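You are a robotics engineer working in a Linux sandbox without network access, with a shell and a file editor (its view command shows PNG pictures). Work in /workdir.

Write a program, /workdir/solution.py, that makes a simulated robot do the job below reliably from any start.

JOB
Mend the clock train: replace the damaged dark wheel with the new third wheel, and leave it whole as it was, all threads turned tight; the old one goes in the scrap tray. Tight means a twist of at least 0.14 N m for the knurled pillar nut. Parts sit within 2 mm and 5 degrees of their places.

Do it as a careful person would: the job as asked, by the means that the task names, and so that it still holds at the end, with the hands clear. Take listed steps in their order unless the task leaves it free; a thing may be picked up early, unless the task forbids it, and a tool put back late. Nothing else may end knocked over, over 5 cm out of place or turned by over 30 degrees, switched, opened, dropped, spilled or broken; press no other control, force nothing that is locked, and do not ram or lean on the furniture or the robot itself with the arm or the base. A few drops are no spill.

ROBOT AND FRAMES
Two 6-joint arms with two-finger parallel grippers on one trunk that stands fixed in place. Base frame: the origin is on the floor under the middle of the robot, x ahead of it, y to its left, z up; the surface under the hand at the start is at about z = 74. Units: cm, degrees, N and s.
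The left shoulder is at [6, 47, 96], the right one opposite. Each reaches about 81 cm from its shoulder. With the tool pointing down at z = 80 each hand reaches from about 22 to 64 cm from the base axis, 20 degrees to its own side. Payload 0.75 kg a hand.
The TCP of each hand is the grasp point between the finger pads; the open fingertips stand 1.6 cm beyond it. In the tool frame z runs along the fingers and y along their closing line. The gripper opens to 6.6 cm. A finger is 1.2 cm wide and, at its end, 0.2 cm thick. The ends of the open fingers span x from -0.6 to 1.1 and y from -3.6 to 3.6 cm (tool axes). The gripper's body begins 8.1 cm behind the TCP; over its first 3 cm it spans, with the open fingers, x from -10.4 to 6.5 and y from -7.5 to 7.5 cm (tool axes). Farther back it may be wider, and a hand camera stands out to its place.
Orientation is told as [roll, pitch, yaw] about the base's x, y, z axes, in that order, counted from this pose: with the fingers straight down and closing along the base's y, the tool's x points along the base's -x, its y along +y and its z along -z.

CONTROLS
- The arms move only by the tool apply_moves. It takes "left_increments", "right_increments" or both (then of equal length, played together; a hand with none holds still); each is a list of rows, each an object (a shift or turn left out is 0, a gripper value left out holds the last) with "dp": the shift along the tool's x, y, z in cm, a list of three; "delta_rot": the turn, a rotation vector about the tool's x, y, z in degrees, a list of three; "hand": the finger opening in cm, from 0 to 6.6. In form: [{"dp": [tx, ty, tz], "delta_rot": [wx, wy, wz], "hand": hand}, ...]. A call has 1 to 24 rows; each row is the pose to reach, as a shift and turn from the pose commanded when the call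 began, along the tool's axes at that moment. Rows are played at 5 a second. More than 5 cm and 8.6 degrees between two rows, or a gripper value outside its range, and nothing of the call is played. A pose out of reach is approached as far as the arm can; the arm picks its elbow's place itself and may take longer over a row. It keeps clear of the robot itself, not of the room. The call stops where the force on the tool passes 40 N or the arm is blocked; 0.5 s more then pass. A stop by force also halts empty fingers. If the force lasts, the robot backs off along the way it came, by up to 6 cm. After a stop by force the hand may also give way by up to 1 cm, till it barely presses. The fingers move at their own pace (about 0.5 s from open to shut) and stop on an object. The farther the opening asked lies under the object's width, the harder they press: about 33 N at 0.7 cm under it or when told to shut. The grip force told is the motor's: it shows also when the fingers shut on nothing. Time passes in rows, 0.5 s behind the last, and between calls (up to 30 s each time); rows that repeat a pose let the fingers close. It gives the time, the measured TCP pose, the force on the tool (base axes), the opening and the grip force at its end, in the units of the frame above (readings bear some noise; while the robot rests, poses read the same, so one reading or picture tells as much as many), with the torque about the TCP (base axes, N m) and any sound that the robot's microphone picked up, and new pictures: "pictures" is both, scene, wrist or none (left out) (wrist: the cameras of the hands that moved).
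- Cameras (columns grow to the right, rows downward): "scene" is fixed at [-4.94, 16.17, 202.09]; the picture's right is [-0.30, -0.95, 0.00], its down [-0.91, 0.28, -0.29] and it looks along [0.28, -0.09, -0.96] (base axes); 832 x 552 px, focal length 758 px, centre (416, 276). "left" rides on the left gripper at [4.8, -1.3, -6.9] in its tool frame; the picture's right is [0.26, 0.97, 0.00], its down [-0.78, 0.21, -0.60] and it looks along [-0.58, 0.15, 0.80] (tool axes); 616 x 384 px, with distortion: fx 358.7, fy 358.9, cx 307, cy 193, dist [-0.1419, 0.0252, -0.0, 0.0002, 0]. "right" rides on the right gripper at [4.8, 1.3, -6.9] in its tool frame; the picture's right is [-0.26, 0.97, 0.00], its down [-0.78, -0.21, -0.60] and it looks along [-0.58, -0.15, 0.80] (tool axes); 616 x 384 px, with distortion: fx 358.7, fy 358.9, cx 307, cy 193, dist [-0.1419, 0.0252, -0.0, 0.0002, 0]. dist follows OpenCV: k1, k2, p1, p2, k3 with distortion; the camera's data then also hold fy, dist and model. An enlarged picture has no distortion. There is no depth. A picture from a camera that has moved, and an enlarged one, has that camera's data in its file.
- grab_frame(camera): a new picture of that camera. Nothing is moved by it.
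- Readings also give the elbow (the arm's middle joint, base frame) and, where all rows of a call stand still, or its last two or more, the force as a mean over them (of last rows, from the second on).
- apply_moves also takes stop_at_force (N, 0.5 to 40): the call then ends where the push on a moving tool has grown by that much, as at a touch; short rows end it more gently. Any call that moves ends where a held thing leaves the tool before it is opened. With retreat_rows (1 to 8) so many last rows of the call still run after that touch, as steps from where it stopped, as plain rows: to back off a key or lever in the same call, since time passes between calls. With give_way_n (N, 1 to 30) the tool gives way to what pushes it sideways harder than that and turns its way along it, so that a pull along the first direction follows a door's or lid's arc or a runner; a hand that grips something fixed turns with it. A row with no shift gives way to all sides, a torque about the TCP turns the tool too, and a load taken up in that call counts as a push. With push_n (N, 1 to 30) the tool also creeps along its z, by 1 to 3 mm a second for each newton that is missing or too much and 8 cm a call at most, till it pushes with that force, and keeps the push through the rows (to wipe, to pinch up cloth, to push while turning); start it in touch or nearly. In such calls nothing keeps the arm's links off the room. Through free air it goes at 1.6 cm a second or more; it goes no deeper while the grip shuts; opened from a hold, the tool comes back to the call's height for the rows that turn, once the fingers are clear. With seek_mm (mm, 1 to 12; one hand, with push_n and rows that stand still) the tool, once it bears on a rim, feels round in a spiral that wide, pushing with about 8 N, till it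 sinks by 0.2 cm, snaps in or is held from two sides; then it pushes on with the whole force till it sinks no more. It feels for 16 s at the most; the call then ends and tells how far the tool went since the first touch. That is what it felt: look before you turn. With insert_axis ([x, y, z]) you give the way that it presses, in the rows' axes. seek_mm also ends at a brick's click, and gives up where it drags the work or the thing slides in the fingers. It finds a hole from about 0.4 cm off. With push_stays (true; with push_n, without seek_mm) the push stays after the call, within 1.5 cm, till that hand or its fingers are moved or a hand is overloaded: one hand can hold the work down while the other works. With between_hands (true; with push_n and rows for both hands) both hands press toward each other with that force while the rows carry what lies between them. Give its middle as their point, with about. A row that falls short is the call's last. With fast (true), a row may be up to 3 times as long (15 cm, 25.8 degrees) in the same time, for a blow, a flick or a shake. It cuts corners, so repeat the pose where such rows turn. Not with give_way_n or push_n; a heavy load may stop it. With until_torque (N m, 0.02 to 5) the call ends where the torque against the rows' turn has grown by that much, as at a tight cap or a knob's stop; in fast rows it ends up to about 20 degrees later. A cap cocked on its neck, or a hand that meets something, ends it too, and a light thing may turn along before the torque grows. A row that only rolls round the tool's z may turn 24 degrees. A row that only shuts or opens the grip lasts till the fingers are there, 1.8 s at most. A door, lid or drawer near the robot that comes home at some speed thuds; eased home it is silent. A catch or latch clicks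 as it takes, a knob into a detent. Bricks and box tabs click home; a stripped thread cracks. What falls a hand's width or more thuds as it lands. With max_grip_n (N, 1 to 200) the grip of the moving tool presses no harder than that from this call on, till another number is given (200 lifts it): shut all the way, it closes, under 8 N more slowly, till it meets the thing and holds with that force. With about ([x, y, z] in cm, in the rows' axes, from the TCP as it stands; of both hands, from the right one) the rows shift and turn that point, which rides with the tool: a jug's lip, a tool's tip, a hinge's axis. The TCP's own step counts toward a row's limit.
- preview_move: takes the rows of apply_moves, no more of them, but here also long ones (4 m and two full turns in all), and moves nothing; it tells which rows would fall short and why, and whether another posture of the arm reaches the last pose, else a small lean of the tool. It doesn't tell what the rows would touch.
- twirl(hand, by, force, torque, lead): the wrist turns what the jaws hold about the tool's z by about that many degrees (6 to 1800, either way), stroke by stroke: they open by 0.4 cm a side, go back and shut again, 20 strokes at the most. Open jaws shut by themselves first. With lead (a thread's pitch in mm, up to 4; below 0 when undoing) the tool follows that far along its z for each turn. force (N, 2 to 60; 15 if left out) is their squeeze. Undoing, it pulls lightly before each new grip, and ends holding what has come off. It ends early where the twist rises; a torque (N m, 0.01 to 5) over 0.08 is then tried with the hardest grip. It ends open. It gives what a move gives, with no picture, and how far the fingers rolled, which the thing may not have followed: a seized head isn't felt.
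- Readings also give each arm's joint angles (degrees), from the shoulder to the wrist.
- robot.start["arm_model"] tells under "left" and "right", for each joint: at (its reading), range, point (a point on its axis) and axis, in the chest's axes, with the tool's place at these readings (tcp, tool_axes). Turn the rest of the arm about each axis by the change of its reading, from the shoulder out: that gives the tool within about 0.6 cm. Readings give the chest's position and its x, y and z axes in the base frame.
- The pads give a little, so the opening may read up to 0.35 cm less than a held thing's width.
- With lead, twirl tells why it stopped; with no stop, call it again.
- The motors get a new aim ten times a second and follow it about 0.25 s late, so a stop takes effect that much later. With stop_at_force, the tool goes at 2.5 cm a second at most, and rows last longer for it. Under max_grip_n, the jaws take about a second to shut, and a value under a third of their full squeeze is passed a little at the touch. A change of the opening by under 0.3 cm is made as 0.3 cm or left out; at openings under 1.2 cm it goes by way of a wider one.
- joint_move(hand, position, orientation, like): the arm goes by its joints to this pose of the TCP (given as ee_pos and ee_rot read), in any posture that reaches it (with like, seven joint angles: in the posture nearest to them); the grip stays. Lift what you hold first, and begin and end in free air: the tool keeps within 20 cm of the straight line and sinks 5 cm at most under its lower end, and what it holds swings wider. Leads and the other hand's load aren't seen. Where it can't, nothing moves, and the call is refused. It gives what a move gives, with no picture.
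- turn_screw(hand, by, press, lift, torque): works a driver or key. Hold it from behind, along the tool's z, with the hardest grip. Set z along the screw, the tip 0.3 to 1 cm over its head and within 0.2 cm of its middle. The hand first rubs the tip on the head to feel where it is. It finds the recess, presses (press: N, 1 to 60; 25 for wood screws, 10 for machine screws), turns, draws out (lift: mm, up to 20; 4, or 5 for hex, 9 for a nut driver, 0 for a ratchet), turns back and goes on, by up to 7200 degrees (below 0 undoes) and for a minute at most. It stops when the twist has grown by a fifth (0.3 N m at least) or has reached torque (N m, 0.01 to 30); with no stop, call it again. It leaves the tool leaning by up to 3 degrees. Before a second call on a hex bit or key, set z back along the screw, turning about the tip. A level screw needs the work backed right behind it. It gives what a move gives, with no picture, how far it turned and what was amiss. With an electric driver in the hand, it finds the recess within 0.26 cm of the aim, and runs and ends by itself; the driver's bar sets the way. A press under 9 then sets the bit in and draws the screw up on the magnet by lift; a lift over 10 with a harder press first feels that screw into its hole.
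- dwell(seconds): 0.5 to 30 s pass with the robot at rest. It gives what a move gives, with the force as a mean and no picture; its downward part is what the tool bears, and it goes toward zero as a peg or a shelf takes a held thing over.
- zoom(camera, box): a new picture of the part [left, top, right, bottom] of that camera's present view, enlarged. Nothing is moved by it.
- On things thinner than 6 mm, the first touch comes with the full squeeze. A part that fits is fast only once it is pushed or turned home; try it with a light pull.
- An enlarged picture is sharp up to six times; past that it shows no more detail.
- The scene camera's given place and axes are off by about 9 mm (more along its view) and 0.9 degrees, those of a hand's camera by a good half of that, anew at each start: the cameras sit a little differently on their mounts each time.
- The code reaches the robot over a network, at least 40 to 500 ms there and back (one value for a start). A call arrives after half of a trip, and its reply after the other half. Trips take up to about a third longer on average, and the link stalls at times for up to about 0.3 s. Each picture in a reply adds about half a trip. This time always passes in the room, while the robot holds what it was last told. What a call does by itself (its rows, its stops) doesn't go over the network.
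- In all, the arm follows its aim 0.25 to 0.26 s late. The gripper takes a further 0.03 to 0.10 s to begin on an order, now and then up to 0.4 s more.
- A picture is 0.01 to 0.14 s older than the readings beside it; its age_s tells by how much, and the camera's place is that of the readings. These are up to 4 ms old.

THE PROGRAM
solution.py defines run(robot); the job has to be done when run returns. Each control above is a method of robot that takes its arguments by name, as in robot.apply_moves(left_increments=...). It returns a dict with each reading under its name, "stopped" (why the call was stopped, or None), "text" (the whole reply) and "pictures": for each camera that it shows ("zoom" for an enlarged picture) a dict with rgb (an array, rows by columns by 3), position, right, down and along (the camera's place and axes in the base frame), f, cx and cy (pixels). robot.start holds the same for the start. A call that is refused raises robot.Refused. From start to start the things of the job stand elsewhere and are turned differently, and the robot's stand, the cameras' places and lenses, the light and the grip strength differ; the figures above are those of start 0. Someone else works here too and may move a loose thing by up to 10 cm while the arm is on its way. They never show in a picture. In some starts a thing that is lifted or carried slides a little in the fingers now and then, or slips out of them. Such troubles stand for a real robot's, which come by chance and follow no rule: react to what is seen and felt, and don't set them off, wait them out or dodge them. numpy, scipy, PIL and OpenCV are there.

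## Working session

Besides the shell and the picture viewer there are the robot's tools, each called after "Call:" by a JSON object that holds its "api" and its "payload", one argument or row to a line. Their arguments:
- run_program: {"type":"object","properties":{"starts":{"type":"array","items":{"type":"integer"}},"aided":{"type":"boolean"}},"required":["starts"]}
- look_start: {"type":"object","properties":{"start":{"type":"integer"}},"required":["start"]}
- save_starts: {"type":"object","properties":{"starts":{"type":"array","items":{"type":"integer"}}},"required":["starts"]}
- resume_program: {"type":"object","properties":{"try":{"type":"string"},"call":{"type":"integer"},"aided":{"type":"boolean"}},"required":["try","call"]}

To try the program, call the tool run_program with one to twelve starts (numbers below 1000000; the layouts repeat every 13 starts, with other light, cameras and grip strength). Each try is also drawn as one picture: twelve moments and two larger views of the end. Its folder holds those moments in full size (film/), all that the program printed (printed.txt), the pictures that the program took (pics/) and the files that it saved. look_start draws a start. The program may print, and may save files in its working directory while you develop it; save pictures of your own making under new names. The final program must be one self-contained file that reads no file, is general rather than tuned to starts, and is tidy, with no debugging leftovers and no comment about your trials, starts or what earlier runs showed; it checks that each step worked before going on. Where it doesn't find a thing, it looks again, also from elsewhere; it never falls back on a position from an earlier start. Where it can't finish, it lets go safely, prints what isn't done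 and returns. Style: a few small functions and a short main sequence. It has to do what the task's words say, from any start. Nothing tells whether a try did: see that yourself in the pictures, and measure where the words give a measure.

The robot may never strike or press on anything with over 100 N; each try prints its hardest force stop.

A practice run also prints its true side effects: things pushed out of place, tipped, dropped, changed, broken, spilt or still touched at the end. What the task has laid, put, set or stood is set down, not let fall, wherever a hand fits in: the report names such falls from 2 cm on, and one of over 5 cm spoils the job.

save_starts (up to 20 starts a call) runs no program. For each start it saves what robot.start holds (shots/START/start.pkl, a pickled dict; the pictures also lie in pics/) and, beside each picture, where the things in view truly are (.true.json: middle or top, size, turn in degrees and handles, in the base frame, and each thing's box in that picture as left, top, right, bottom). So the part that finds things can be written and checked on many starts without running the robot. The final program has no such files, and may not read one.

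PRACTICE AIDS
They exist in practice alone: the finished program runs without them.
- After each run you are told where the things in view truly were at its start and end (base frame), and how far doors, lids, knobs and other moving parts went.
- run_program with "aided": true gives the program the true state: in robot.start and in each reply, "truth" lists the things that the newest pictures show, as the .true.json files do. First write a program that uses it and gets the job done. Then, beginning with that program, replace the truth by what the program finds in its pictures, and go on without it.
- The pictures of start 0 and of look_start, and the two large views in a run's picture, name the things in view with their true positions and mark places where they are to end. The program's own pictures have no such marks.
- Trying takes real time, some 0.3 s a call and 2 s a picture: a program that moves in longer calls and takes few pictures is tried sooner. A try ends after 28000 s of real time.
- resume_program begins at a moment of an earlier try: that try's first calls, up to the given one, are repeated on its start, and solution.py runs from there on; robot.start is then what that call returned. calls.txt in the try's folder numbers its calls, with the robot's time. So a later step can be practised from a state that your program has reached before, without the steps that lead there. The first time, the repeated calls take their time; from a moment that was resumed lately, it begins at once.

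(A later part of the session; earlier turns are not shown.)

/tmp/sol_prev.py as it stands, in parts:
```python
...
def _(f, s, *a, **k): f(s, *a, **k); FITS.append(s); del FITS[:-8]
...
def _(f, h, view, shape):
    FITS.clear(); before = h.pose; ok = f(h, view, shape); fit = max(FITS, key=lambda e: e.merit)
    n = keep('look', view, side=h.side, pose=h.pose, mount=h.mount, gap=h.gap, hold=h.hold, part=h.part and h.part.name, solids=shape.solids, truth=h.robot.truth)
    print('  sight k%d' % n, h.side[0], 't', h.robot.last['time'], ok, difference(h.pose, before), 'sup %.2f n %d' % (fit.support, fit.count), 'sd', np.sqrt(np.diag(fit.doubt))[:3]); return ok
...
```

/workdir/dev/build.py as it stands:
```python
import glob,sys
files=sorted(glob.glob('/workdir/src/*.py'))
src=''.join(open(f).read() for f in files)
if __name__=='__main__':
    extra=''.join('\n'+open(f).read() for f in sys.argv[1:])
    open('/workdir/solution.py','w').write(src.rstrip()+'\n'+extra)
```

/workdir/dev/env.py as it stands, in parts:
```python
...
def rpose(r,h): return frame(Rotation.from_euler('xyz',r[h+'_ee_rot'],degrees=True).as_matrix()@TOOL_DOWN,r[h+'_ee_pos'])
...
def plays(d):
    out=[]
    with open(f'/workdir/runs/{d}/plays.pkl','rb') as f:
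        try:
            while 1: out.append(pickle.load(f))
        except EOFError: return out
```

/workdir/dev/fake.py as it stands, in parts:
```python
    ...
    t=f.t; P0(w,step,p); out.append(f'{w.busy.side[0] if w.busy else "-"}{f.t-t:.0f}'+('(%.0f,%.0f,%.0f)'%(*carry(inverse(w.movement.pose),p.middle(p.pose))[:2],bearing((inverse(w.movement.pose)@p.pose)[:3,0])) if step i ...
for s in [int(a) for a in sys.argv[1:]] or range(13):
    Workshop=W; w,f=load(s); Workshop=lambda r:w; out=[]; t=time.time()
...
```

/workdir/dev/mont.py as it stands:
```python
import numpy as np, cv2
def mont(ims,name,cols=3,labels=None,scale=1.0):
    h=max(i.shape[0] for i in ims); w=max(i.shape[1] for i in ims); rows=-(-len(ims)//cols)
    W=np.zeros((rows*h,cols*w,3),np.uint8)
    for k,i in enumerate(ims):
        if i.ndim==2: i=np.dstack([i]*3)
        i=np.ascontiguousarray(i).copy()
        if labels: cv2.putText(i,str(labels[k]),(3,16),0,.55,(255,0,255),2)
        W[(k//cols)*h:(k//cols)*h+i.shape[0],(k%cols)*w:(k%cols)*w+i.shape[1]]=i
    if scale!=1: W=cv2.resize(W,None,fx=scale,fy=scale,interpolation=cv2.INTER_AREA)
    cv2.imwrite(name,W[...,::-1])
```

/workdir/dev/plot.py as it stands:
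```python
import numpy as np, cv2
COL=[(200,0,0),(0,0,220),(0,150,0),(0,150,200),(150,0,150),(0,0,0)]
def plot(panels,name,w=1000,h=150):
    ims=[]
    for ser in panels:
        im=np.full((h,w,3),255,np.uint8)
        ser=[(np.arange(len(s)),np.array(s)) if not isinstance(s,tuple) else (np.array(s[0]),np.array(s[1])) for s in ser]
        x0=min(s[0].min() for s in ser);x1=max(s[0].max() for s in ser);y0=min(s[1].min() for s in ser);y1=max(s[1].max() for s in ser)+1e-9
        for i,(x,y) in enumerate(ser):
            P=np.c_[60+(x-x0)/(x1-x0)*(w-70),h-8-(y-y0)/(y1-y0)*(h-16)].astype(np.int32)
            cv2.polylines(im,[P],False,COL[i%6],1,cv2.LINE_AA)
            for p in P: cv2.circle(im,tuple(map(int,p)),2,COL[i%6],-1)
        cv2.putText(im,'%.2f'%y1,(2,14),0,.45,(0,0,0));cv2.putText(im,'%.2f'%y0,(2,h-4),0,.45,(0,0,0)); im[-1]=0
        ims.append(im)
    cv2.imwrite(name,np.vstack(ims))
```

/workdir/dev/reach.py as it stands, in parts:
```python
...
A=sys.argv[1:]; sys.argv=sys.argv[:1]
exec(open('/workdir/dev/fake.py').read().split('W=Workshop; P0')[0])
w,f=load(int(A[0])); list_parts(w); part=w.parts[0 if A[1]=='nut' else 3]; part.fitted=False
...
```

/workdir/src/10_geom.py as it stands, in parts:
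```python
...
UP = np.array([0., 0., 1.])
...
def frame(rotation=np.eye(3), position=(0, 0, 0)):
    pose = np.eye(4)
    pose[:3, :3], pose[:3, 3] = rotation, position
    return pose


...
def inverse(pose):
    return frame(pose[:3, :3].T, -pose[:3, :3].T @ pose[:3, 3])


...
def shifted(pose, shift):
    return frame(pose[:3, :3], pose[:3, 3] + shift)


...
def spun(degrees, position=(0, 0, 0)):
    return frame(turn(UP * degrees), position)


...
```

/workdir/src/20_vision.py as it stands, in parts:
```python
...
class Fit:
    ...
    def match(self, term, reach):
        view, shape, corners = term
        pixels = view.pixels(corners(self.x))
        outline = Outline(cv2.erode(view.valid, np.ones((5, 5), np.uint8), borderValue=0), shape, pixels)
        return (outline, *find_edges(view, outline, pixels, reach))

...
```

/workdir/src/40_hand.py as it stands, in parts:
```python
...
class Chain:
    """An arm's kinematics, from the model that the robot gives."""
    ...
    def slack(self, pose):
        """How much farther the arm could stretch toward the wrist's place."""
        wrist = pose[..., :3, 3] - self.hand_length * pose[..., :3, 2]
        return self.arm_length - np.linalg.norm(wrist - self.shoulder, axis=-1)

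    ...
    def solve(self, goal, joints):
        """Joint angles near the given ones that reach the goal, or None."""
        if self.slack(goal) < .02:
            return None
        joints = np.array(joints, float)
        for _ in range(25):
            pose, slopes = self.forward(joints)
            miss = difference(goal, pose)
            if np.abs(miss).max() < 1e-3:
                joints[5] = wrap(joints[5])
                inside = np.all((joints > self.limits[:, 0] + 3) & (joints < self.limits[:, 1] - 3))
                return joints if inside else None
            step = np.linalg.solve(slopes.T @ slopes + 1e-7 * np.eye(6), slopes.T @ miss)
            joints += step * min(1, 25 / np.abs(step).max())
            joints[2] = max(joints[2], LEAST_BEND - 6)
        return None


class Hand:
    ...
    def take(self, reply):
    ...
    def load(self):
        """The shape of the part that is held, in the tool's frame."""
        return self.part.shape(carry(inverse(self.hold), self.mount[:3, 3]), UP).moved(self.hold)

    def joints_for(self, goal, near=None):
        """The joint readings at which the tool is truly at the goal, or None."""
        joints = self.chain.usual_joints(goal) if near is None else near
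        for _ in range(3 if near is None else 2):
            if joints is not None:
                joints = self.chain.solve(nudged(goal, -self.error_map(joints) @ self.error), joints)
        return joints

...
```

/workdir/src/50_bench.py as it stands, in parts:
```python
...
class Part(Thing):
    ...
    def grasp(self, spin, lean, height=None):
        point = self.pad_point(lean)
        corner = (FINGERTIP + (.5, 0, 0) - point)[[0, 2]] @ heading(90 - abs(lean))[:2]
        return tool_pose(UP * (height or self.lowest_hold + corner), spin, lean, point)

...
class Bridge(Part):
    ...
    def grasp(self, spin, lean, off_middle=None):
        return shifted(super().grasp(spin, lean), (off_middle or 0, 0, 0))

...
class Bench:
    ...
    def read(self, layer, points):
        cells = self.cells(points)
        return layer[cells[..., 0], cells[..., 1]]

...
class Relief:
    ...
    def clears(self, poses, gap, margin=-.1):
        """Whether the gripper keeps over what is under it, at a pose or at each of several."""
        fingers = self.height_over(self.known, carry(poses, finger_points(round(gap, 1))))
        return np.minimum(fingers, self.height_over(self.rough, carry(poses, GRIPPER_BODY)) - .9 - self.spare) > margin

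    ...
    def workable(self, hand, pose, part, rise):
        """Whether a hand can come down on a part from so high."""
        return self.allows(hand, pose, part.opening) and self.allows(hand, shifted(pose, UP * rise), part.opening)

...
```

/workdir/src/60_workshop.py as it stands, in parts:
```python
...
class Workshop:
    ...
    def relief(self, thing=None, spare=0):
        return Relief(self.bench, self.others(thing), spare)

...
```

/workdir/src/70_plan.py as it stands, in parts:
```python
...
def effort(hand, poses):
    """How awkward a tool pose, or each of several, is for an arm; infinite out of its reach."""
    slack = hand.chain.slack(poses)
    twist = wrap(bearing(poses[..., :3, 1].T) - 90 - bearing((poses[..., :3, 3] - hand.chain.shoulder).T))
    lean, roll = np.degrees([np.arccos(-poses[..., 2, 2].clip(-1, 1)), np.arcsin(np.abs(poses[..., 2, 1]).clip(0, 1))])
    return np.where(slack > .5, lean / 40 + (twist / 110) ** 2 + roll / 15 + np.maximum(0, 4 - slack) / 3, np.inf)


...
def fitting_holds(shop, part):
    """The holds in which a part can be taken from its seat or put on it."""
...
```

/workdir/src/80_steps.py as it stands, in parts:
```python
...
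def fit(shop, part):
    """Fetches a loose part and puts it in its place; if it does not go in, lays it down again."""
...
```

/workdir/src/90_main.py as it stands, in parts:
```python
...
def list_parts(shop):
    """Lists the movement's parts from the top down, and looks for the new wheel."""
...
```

View /tmp/s237.png

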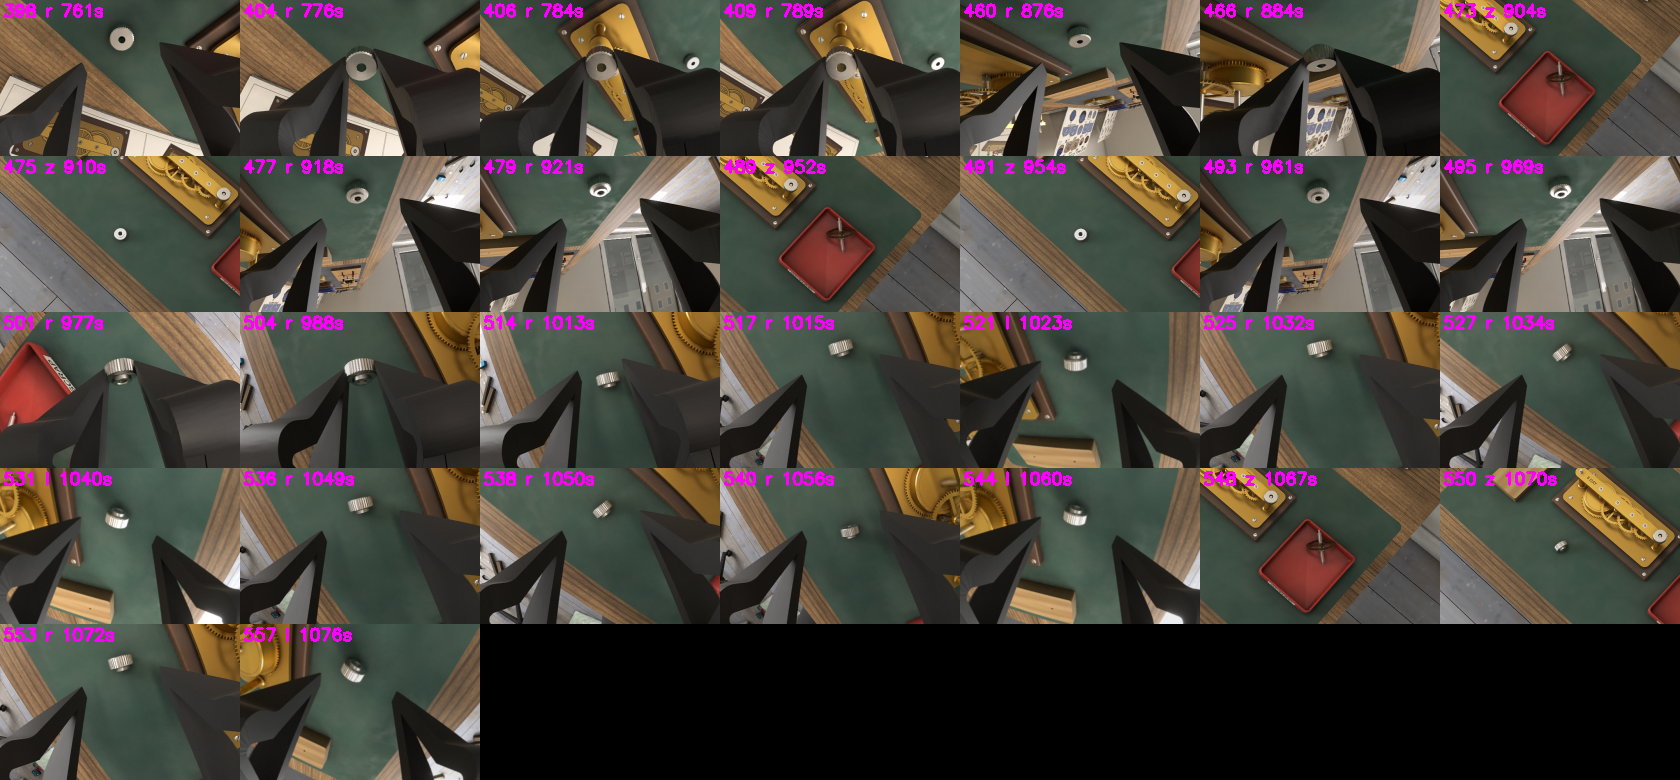

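View /tmp/s236.png

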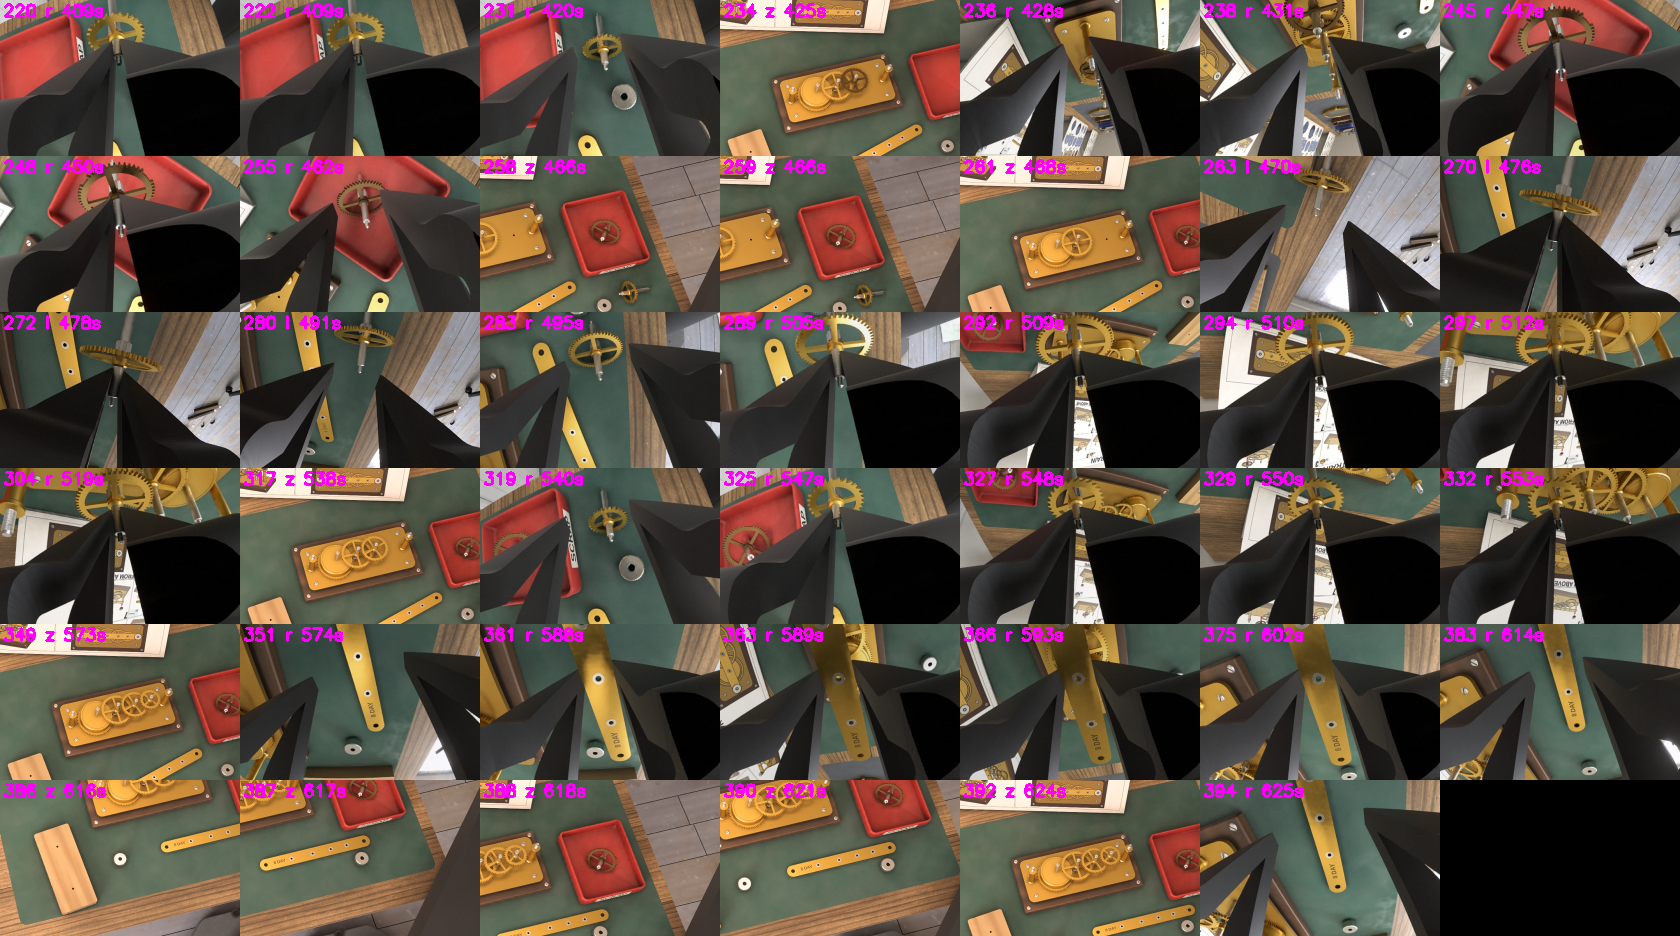

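```bash
cd /workdir && cat runs/074_start236/pics/366_right.json | head -c 900; echo; sed -n 358,378p runs/074_start236/calls.txt | tr '\n' ';'; echo; python3 - <<'E'
exec(open('/workdir/dev/env.py').read())
import re
st=pickle.load(open('/workdir/shots/0/start.pkl','rb'))
def campose(d):
    d=d.get('camera',d) if isinstance(d.get('camera',None),dict) else d
    return frame(Rotation.from_matrix(np.array([d['right'],d['down'],d['along']]).T).as_matrix(),d['position'])
mount={s:inverse(rpose(st,s))@campose(st['pictures'][s]) for s in('left','right')}
ch={s:Chain(st,s) for s in mount}
for s in range(236,248):
    out=[]
    for f in sorted(glob.glob(f'runs/074_start{s}/pics/*.json')):
        n,k=re.match(r'(\d+)_(\w+)',f.split('/')[-1]).groups()
        if k in mount and int(n)>0:
            try: P=campose(json.load(open(f)))@inverse(mount[k])
            except Exception as e: print(f,e); raise SystemExit
            out.append((round(float(ch[k].slack(P)),2),int(n),k[0]))
    print(s,sorted(out)[:5])
E
```

```text
{"position": [47.55, -12.45, 91.9], "right": [-0.5845, 0.8106, -0.038], "down": [0.6517, 0.4968, 0.5731], "along": [0.4834, 0.3102, -0.8186], "f": 358.7, "cx": 307.0, "cy": 193.0, "fy": 358.9, "dist": [-0.1419, 0.0252, -0.0, 0.0002, 0], "model": "radial", "age_s": 0.024}
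358 583.8 s apply_moves;359 585.1 s apply_moves;360 586.3 s apply_moves;361 587.9 s apply_moves;362 589.1 s apply_moves;363 589.2 s grab_frame;364 592.2 s apply_moves;365 593.0 s joint_move;366 593.1 s grab_frame;367 594.5 s apply_moves;368 595.5 s apply_moves;369 595.5 s grab_frame;370 596.7 s apply_moves;371 597.9 s apply_moves;372 599.0 s apply_moves;373 600.0 s apply_moves;374 601.0 s apply_moves;375 602.0 s apply_moves;376 602.9 s apply_moves;377 603.9 s apply_moves;378 604.9 s apply_moves;
236 [(-0.01, 363, 'r'), (0.24, 407, 'r'), (0.55, 366, 'r'), (0.72, 410, 'r'), (1.27, 280, 'l')]
237 [(1.42, 178, 'r'), (1.44, 378, 'r'), (1.81, 381, 'r'), (2.39, 565, 'l'), (2.44, 563, 'l')]
238 [(0.68, 17, 'r'), (2.76, 215, 'r'), (3.16, 225, 'r'), (3.31, 217, 'r'), (4.58, 320, 'l')]
239 [(2.75, 235, 'l'), (3.74, 21, 'l'), (3.85, 238, 'l'), (4.15, 551, 'l'), (4.33, 554, 'l')]
240 [(1.52, 14, 'r'), (1.9, 441, 'r'), (2.27, 431, 'r'), (2.28, 433, 'r'), (3.03, 226, 'r')]
241 [(3.16, 306, 'r'), (4.13, 252, 'r'), (4.22, 10, 'l'), (5.37, 385, 'r'), (5.79, 161, 'r')]
242 [(4.39, 10, 'l'), (4.59, 15, 'r'), (5.97, 294, 'r'), (6.11, 24, 'r'), (6.22, 335, 'r')]
243 [(2.95, 200, 'r'), (3.25, 210, 'r'), (3.27, 202, 'r'), (3.64, 338, 'r'), (3.66, 340, 'r')]
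244 [(0.42, 382, 'r'), (0.62, 201, 'r'), (0.96, 385, 'r'), (1.4, 283, 'l'), (1.77, 280, 'l')]
245 [(1.2, 14, 'r'), (5.18, 234, 'l'), (5.19, 322, 'l'), (5.58, 130, 'l'), (5.67, 325, 'l')]
246 [(0.62, 14, 'r'), (5.52, 326, 'l'), (5.55, 138, 'l'), (5.81, 329, 'l'), (6.15, 77, 'r')]
247 [(1.41, 14, 'r'), (5.81, 340, 'l'), (5.85, 130, 'l'), (5.98, 343, 'l'), (5.99, 76, 'r')]
```

```bash
cd /workdir; sed -n 1,32p dev/fake.py | cut -c1-260; python3 - <<'E'
import pickle,glob,numpy as np,collections
rows=collections.defaultdict(list)
for p in sorted(glob.glob('/workdir/runs/*/plays.pkl')):
    run=p.split('/')[3]
    if int(run[:3])<39: continue
    f=open(p,'rb'); low={}
    while 1:
        try:r=pickle.load(f)
        except Exception:break
        m=r['aims'][:,2].min()
        if m<34 and r['who'][0]!='travel': k=(r['who'][1],r['part']); low[k]=min(low.get(k,99),round(m))
    if low: print(run,int(run.split('start')[1])%13,low)
E
```

```text
"""Offline run of the whole program on a kinematic fake robot (no pictures)."""
exec(open('/workdir/dev/env.py').read())
import traceback,os
DEV=[a for a in sys.argv[1:] if not a.isdigit()]; sys.argv=[a for a in sys.argv if a not in DEV]
if DEV:
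    os.chdir('/tmp'); exec(open('/workdir/dev/t_common.py').read()+open('/workdir/dev/'+DEV[0]+'.py').read()); keep=lambda *a,**k:0; checkpoint=lambda *a:None; Count0=Count; Count=lambda r:r.w.robot
class Fake:
    class Refused(Exception): pass
    def __init__(s): s.t=0; s.n=0; s.start={'time':0}
    def grab_frame(s,camera): return {'text':'time'}
    def reply(s,h,gap,stopped=None,F=0,T=0):
        P=h.chain.forward(h.q)[0]; p=h.side+'_'
        return {'text':'time','time':round(s.t,1),p+'ee_pos':P[:3,3],p+'ee_rot':Rotation.from_matrix(P[:3,:3]@TOOL_DOWN).as_euler('xyz',degrees=True),p+'finger_gap':gap,p+'grasp_force':0,p+'wrist_force':[0,0,F],p+'ft_torque':[0,0,T],p+'joint angles':np.insert(
    def joint_move(s,hand,position,orientation,like):
        h=[h for h in s.w.hands if h.side==hand][0]; s.t+=1; s.n+=1; T=h.torque[2]
        h.q=h.chain.solve(frame(Rotation.from_euler('xyz',orientation,degrees=True).as_matrix()@TOOL_DOWN,position),h.joints); return s.reply(h,h.gap)
    def apply_moves(s,left_increments=None,right_increments=None,fast=False,until_torque=None,push_n=None,seek_mm=None,insert_axis=None):
        if seek_mm:
            h=s.w.busy; P=h.pose@h.hold; h.q=h.joints_for(shifted(h.pose,h.part.seat[:3,3]+UP*.6-P[:3,3]),h.joints); s.t+=10; h.part.u=6.1
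            return s.reply(h,h.gap,'sank')
        rows=left_increments or right_increments; h=[h for h in s.w.hands if h.side==('left' if left_increments else 'right')][0]
        A=h.chain.forward(h.aim)[0]; q=h.aim; s.t+=.2*len(rows)+.7; s.n+=1; prev=np.eye(4); y0=yaw_of(h.pose); dy=0
        for r in rows:
            S=frame(turn(r['delta_rot']),r['dp']); d=difference(S,prev); prev=S
            assert np.linalg.norm(d[:3])<(15 if fast else 5) and np.linalg.norm(d[3:])<(25.8 if fast else 8.6),d
            q=h.chain.solve(A@S,q); assert q is not None
            y1=yaw_of(h.pose_at(q)); dy+=wrap(y1-y0); y0=y1
        h.q=q; gap=rows[-1].get('hand',h.gap); tip=carry(h.pose_at(q),FINGERTIP); T=0; stop=None
        if 'hand' in rows[-1]:
            near=min(s.w.parts,key=lambda p:np.linalg.norm(p.middle(p.pose)-tip)+9*(p.name=='new wheel' and s.w.parts[4].fitted)) if s.w.parts else None
            nuts=[p for p in s.w.parts[:2] if np.linalg.norm(p.middle(p.seat)-tip)<2]
            if nuts and nuts[0].fitted or nuts and h.part is None: near=nuts[0]
039_start41 2 {('close_on', None): 29, ('take', 'train bridge'): 31, ('sink', 'new wheel'): 34, ('lift', None): 27, ('insert', 'train bridge'): 27, ('line_up', 'train bridge'): 30, ('sink', 'train bridge'): 32, ('let_go', None): 33}
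039_start54 2 {('close_on', None): 29, ('take', 'train bridge'): 30, ('insert', 'train bridge'): 25, ('line_up', 'train bridge'): 30, ('sink', 'train bridge'): 29, ('let_go', None): 32, ('lift', None): 23}
039_start55 3 {('insert', 'train bridge'): 32, ('line_up', 'train bridge'): 33, ('sink', 'train bridge'): 34, ('find_holes', 'train bridge'): 33}
041_start6 6 {('close_on', None): 32, ('take', 'new wheel'): 31}
042_start108 4 {('free_hand', None): 29}
043_start60 8 {('lift', None): 33}
056_start171 2 {('insert', 'train bridge'): 28, ('line_up', 'train bridge'): 31, ('sink', 'train bridge'): 32, ('let_go', None): 33, ('fit', None): 33, ('lift', None): 26}
056_start205 10 {('close_on', None): 30, ('take', 'train bridge'): 32, ('insert', 'train bridge'): 28, ('line_up', 'train bridge'): 30, ('sink', 'train bridge'): 32, ('let_go', None): 34, ('fit', None): 34, ('lift', None): 27}
057_start169 0 {('turn_over', 'train bridge'): 28}
058_start169 0 {('close_on', None): 33}
059_start169 0 {('turn_over', 'train bridge'): 29}
060_start169 0 {('lift', 'train bridge'): 30}
062_start180 11 {('lift', None): 33}
062_start183 1 {('lift', 'train bridge'): 27}
070_start180 11 {('sink', 'new wheel'): 33, ('let_go', None): 33, ('lay', None): 33, ('lift', None): 30}
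```

```bash
cd /workdir && cat > /tmp/q.py <<'E'
import sys; sys.argv=['x']
src=open('/workdir/dev/fake.py').read().split('for s in [int(a)')[0]
exec(src)
for s in (2,3,10,7):
    Workshop=W; w,f=load(s); out=[]; list_parts(w)
    for p in w.parts[:2]: p.fitted=False; p.pose=spun(0,(30,20+5*w.parts.index(p),74))
    b=w.parts[2]; rel=w.relief(b)
    print('layout',s,[(round(e,2),h.side,l) for e,h,l,_ in fitting_holds(w,b)])
    h=[h for h in w.hands if h.side=='right'][0]
    for lean in b.leans:
        for spin in (0,180):
            P=b.seat@b.grasp(spin,lean); q=h.joints_for(P); q2=h.joints_for(shifted(P,UP*b.lift))
            print('  ',lean,spin,'slack %.2f'%h.chain.slack(P),'eff %.2f'%effort(h,P),'clears',rel.clears(P,b.opening),'work',rel.workable(h,P,b,b.lift),q,None if q2 is None else round(q2[2]))
E
python3 /tmp/q.py
```

```text
layout 2 [(np.float64(0.74), 'right', 0), (np.float64(0.8), 'right', 12), (np.float64(1.6), 'right', 24)]
   0 0 slack 2.29 eff 3.04 clears True work False [ 39.52  57.89  39.08  -2.06  83.69 168.58] 33
   0 180 slack 1.79 eff 0.74 clears True work True [ 39.58  60.08  34.79  -2.07  85.89 -11.36] 27
   12 0 slack -2.10 eff inf clears True work False None None
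   12 180 slack 6.25 eff 0.30 clears True work True [ 39.03  46.6   61.55  -0.34  60.69 -12.63] 58
   24 0 slack -6.24 eff inf clears True work False None None
   24 180 slack 10.63 eff 0.60 clears True work True [ 38.4   39.    78.54   3.02  39.47 -15.86] 76
layout 3 [(np.float64(0.22), 'right', 0), (np.float64(0.8), 'right', 12), (np.float64(1.6), 'right', 24)]
   0 0 slack 3.83 eff 2.56 clears True work False None None
   0 180 slack 3.34 eff 0.22 clears True work True [37.27 56.64 41.04  5.28 81.16 -5.63] 35
   12 0 slack -0.57 eff inf clears True work False None None
   12 180 slack 7.81 eff 0.30 clears True work True [36.72 44.71 64.68  6.96 57.55 -6.91] 61
   24 0 slack -4.71 eff inf clears True work False None None
   24 180 slack 12.21 eff 0.60 clears True work True [ 36.11  37.51  80.92  10.29  36.7  -10.14] 78
layout 10 [(np.float64(0.68), 'right', 0), (np.float64(0.8), 'right', 12), (np.float64(1.6), 'right', 24)]
   0 0 slack 2.46 eff 3.05 clears True work False None None
   0 180 slack 1.96 eff 0.68 clears True work True [39.22 59.44 36.11 -1.16 84.93 -5.38] 29
   12 0 slack -1.95 eff inf clears True work False None None
   12 180 slack 6.44 eff 0.30 clears True work True [38.77 46.28 62.21  0.23 60.05 -6.4 ] 59
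   24 0 slack -6.10 eff inf clears True work False None None
   24 180 slack 10.84 eff 0.60 clears True work True [38.27 38.77 79.04  2.94 38.88 -8.99] 77
layout 7 [(np.float64(0.01), 'right', 0), (np.float64(0.81), 'right', 12), (np.float64(1.61), 'right', 24)]
   0 0 slack 4.52 eff 2.44 clears True work False [ 37.86  44.72  64.14   0.26  72.78 170.46] 61
   0 180 slack 4.03 eff 0.01 clears True work True [37.93 45.91 61.88  0.24 73.94 -9.46] 58
   12 0 slack 0.14 eff inf clears True work False [ 38.47  57.39  40.31  -1.28  95.84 171.14] 34
   12 180 slack 8.47 eff 0.31 clears True work True [ 37.22  37.15  78.99   2.52  53.74 -11.4 ] 76
   24 0 slack -3.98 eff inf clears True work False None None
   24 180 slack 12.85 eff 0.61 clears True work True [ 36.4   31.19  92.71   7.4   34.31 -16.23] 90
```

```bash
cd /workdir && python3 - <<'E'
import pickle,glob,numpy as np,collections
for p in sorted(glob.glob('/workdir/runs/*/plays.pkl')):
    run=p.split('/')[3]
    f=open(p,'rb'); take=[];fit=[];pecks=0
    while 1:
        try:r=pickle.load(f)
        except Exception:break
        if r['part']=='train bridge':
            lean=round(np.degrees(np.arccos(-r['p0'][2,2])))
            if r['who'][1]=='take' and r['p0'][2,3]>80: take.append(lean)
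            if r['who'][:2]==['line','line_up']: fit.append(lean)
    if any(l>7 for l in take+fit): print(run,int(run.split('start')[1])%13,'take',take,'fit',fit)
E
```

```text
030_start31 5 take [12] fit []
030_start36 10 take [12] fit [1]
031_start42 3 take [12] fit [13]
031_start44 5 take [12] fit [12]
031_start49 10 take [12] fit [0]
032_start44 5 take [12] fit []
033_start44 5 take [12] fit []
034_start44 5 take [12] fit []
039_start57 5 take [0] fit [12]
041_start6 6 take [12] fit []
042_start101 10 take [12] fit []
042_start106 2 take [12, 12, 12, 12, 12, 12] fit [12, 13, 12, 12, 12]
042_start109 5 take [0, 0, 0, 0] fit [1, 1, 1, 12]
042_start110 6 take [12] fit []
043_start61 9 take [0] fit [1, 0, 4, 7, 9, 13, 13, 15, 16, 17, 1, 1, 5, 6]
043_start62 10 take [12] fit [12]
043_start67 2 take [12] fit [12]
043_start68 3 take [12] fit [1]
043_start71 6 take [12] fit [12]
056_start171 2 take [12] fit [1]
056_start174 5 take [0] fit [11]
056_start211 3 take [12] fit [0]
062_start177 8 take [0] fit [23, 24, 26, 27]
062_start179 10 take [12, 12] fit [12]
062_start181 12 take [12] fit [0, 0]
062_start184 2 take [12] fit []
062_start185 3 take [12] fit [11]
070_start179 10 take [12] fit [12]
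070_start181 12 take [12] fit [12, 13]
070_start184 2 take [12] fit [12, 13]
```

```bash
cd /workdir && python3 - <<'E'
def sub(p,a,b):
    s=open(p).read(); assert s.count(a)==1,(p,a,s.count(a)); open(p,'w').write(s.replace(a,b))
sub('src/40_hand.py','''that reach the goal, or None."""
        if self.slack(goal) < .02:''','''that reach the goal with the elbow still bent, or None."""
        if self.slack(goal) < .12:''')
sub('src/70_plan.py','''    return np.where(slack > .5, lean / 40 + (twist / 110) ** 2 + roll / 15 + np.maximum(0, 4 - slack) / 3, np.inf)''','''    stretch = np.maximum(0, 4 - slack)
    return np.where(slack > .5, lean / 40 + (twist / 110) ** 2 + roll / 15 + stretch ** 2 / 3, np.inf)''')
E
python3 dev/build.py && python3 /tmp/q.py | grep layout && bash dev/f13.sh
```

```text
layout 2 [(np.float64(0.8), 'right', 12), (np.float64(1.6), 'right', 24), (np.float64(1.63), 'right', 0)]
layout 3 [(np.float64(0.15), 'right', 0), (np.float64(0.8), 'right', 12), (np.float64(1.6), 'right', 24)]
layout 10 [(np.float64(0.8), 'right', 12), (np.float64(1.39), 'right', 0), (np.float64(1.6), 'right', 24)]
layout 7 [(np.float64(0.01), 'right', 0), (np.float64(0.81), 'right', 12), (np.float64(1.61), 'right', 24)]
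0 sim 646 calls 277 cpu 13 l85(-24,-11,-157) r91(16,-12,148) l29(1,-11,0) <esc 0.50 48,26 az90> l33(-23,10,141) -38 <new 1.25 48,17 az120> l60 l34 l33 r108 l108
1 sim 610 calls 259 cpu 12 l85(-17,10,-144) r90(16,10,-166) l29(1,-11,0) <esc 0.50 50,-19 az-75> r31(22,10,-86) -36 r33 r32 l33 r108 l108
2 sim 800 calls 361 cpu 12 r172(-2,-13,-34) r84(17,-15,-136) r24(4,-15,15) <esc 0.50 27,-18 az45> r28(22,-14,39) -37 <new 1.25 42,-8 az135> r76 r31 r33 r102 r192
3 sim 748 calls 338 cpu 10 r157(-4,-13,-40) r85(16,9,-168) r24(10,-14,-0) <esc 0.50 24,-19 az45> r29(24,-13,-0) -36 r32 r31 r33 r102 r199
4 sim 615 calls 261 cpu 13 l84(-16,9,-131) r89(17,-9,-152) l29(11,-12,-0) <esc 0.50 33,-19 az105> l32(24,-7,135) -39 l31 r33 l34 r108 l108
5 sim 604 calls 259 cpu 14 l86(-18,10,-150) r90(10,-11,-174) l29(-4,-11,-0) <esc 0.50 24,-25 az-1> r30(17,-14,-5) -37 l31 r31 r33 r103 l108
6 sim 605 calls 258 cpu 14 l85(-19,11,-159) r90(17,10,-168) r23(-4,-12,-0) <esc 0.50 48,-4 az-90> r32(8,9,-141) -36 r33 r33 r34 r103 l108
7 sim 715 calls 304 cpu 11 r144(13,-10,-68) r84(20,-10,-150) r25(10,-15,-0) <esc 0.50 26,-22 az45> r29(24,-12,-0) -37 r38 r31 r33 r102 r172
8 sim 738 calls 316 cpu 11 r143(-10,-12,-54) r84(3,-12,-147) r23(-1,-17,-0) <esc 0.50 28,-13 az45> r28(14,-14,-0) -37 <new 1.25 44,-4 az-165> r63 r32 r33 r102 r172
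9 sim 742 calls 315 cpu 12 r158(15,-9,-65) r85(20,-10,-168) r24(-1,-16,-0) <esc 0.50 28,-13 az45> r28(14,-14,-0) -37 r41 r32 r33 r103 r182
10 sim 783 calls 356 cpu 12 r173(-3,-13,-36) r84(17,-14,-139) r24(2,-16,-0) <esc 0.50 26,-16 az45> r28(22,-13,-0) -37 <new 1.25 36,-8 az105> r58 r31 r33 r103 r191
11 sim 626 calls 263 cpu 17 l85(-5,-12,-146) r91(17,9,178) l33(10,-11,165) <esc 0.50 28,17 az45> l31(-12,-12,96) -36 l36 l31 l39 r108 l108
12 sim 633 calls 274 cpu 14 l85(-21,10,-144) r91(22,9,133) l28(1,-11,-0) <esc 0.50 30,16 az60> l32(-12,-9,111) -36 <new 1.25 26,28 az-0> l53 l32 l33 r108 l108
```

```bash
cd /workdir && python3 dev/build.py && cp solution.py keep/final_075.py && rm -rf keep/src_075 && cp -r src keep/src_075 && diff keep/final_074.py solution.py; awk 'length>120' solution.py | wc -l; ls runs | grep -E "start2(4[89]|5[0-9])$"
```

```text
597,598c597,598
<         """Joint angles near the given ones that reach the goal, or None."""
<         if self.slack(goal) < .02:
---
>         """Joint angles near the given ones that reach the goal with the elbow still bent, or None."""
>         if self.slack(goal) < .12:
1523c1523,1524
<     return np.where(slack > .5, lean / 40 + (twist / 110) ** 2 + roll / 15 + np.maximum(0, 4 - slack) / 3, np.inf)
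---
>     stretch = np.maximum(0, 4 - slack)
>     return np.where(slack > .5, lean / 40 + (twist / 110) ** 2 + roll / 15 + stretch ** 2 / 3, np.inf)
0
```

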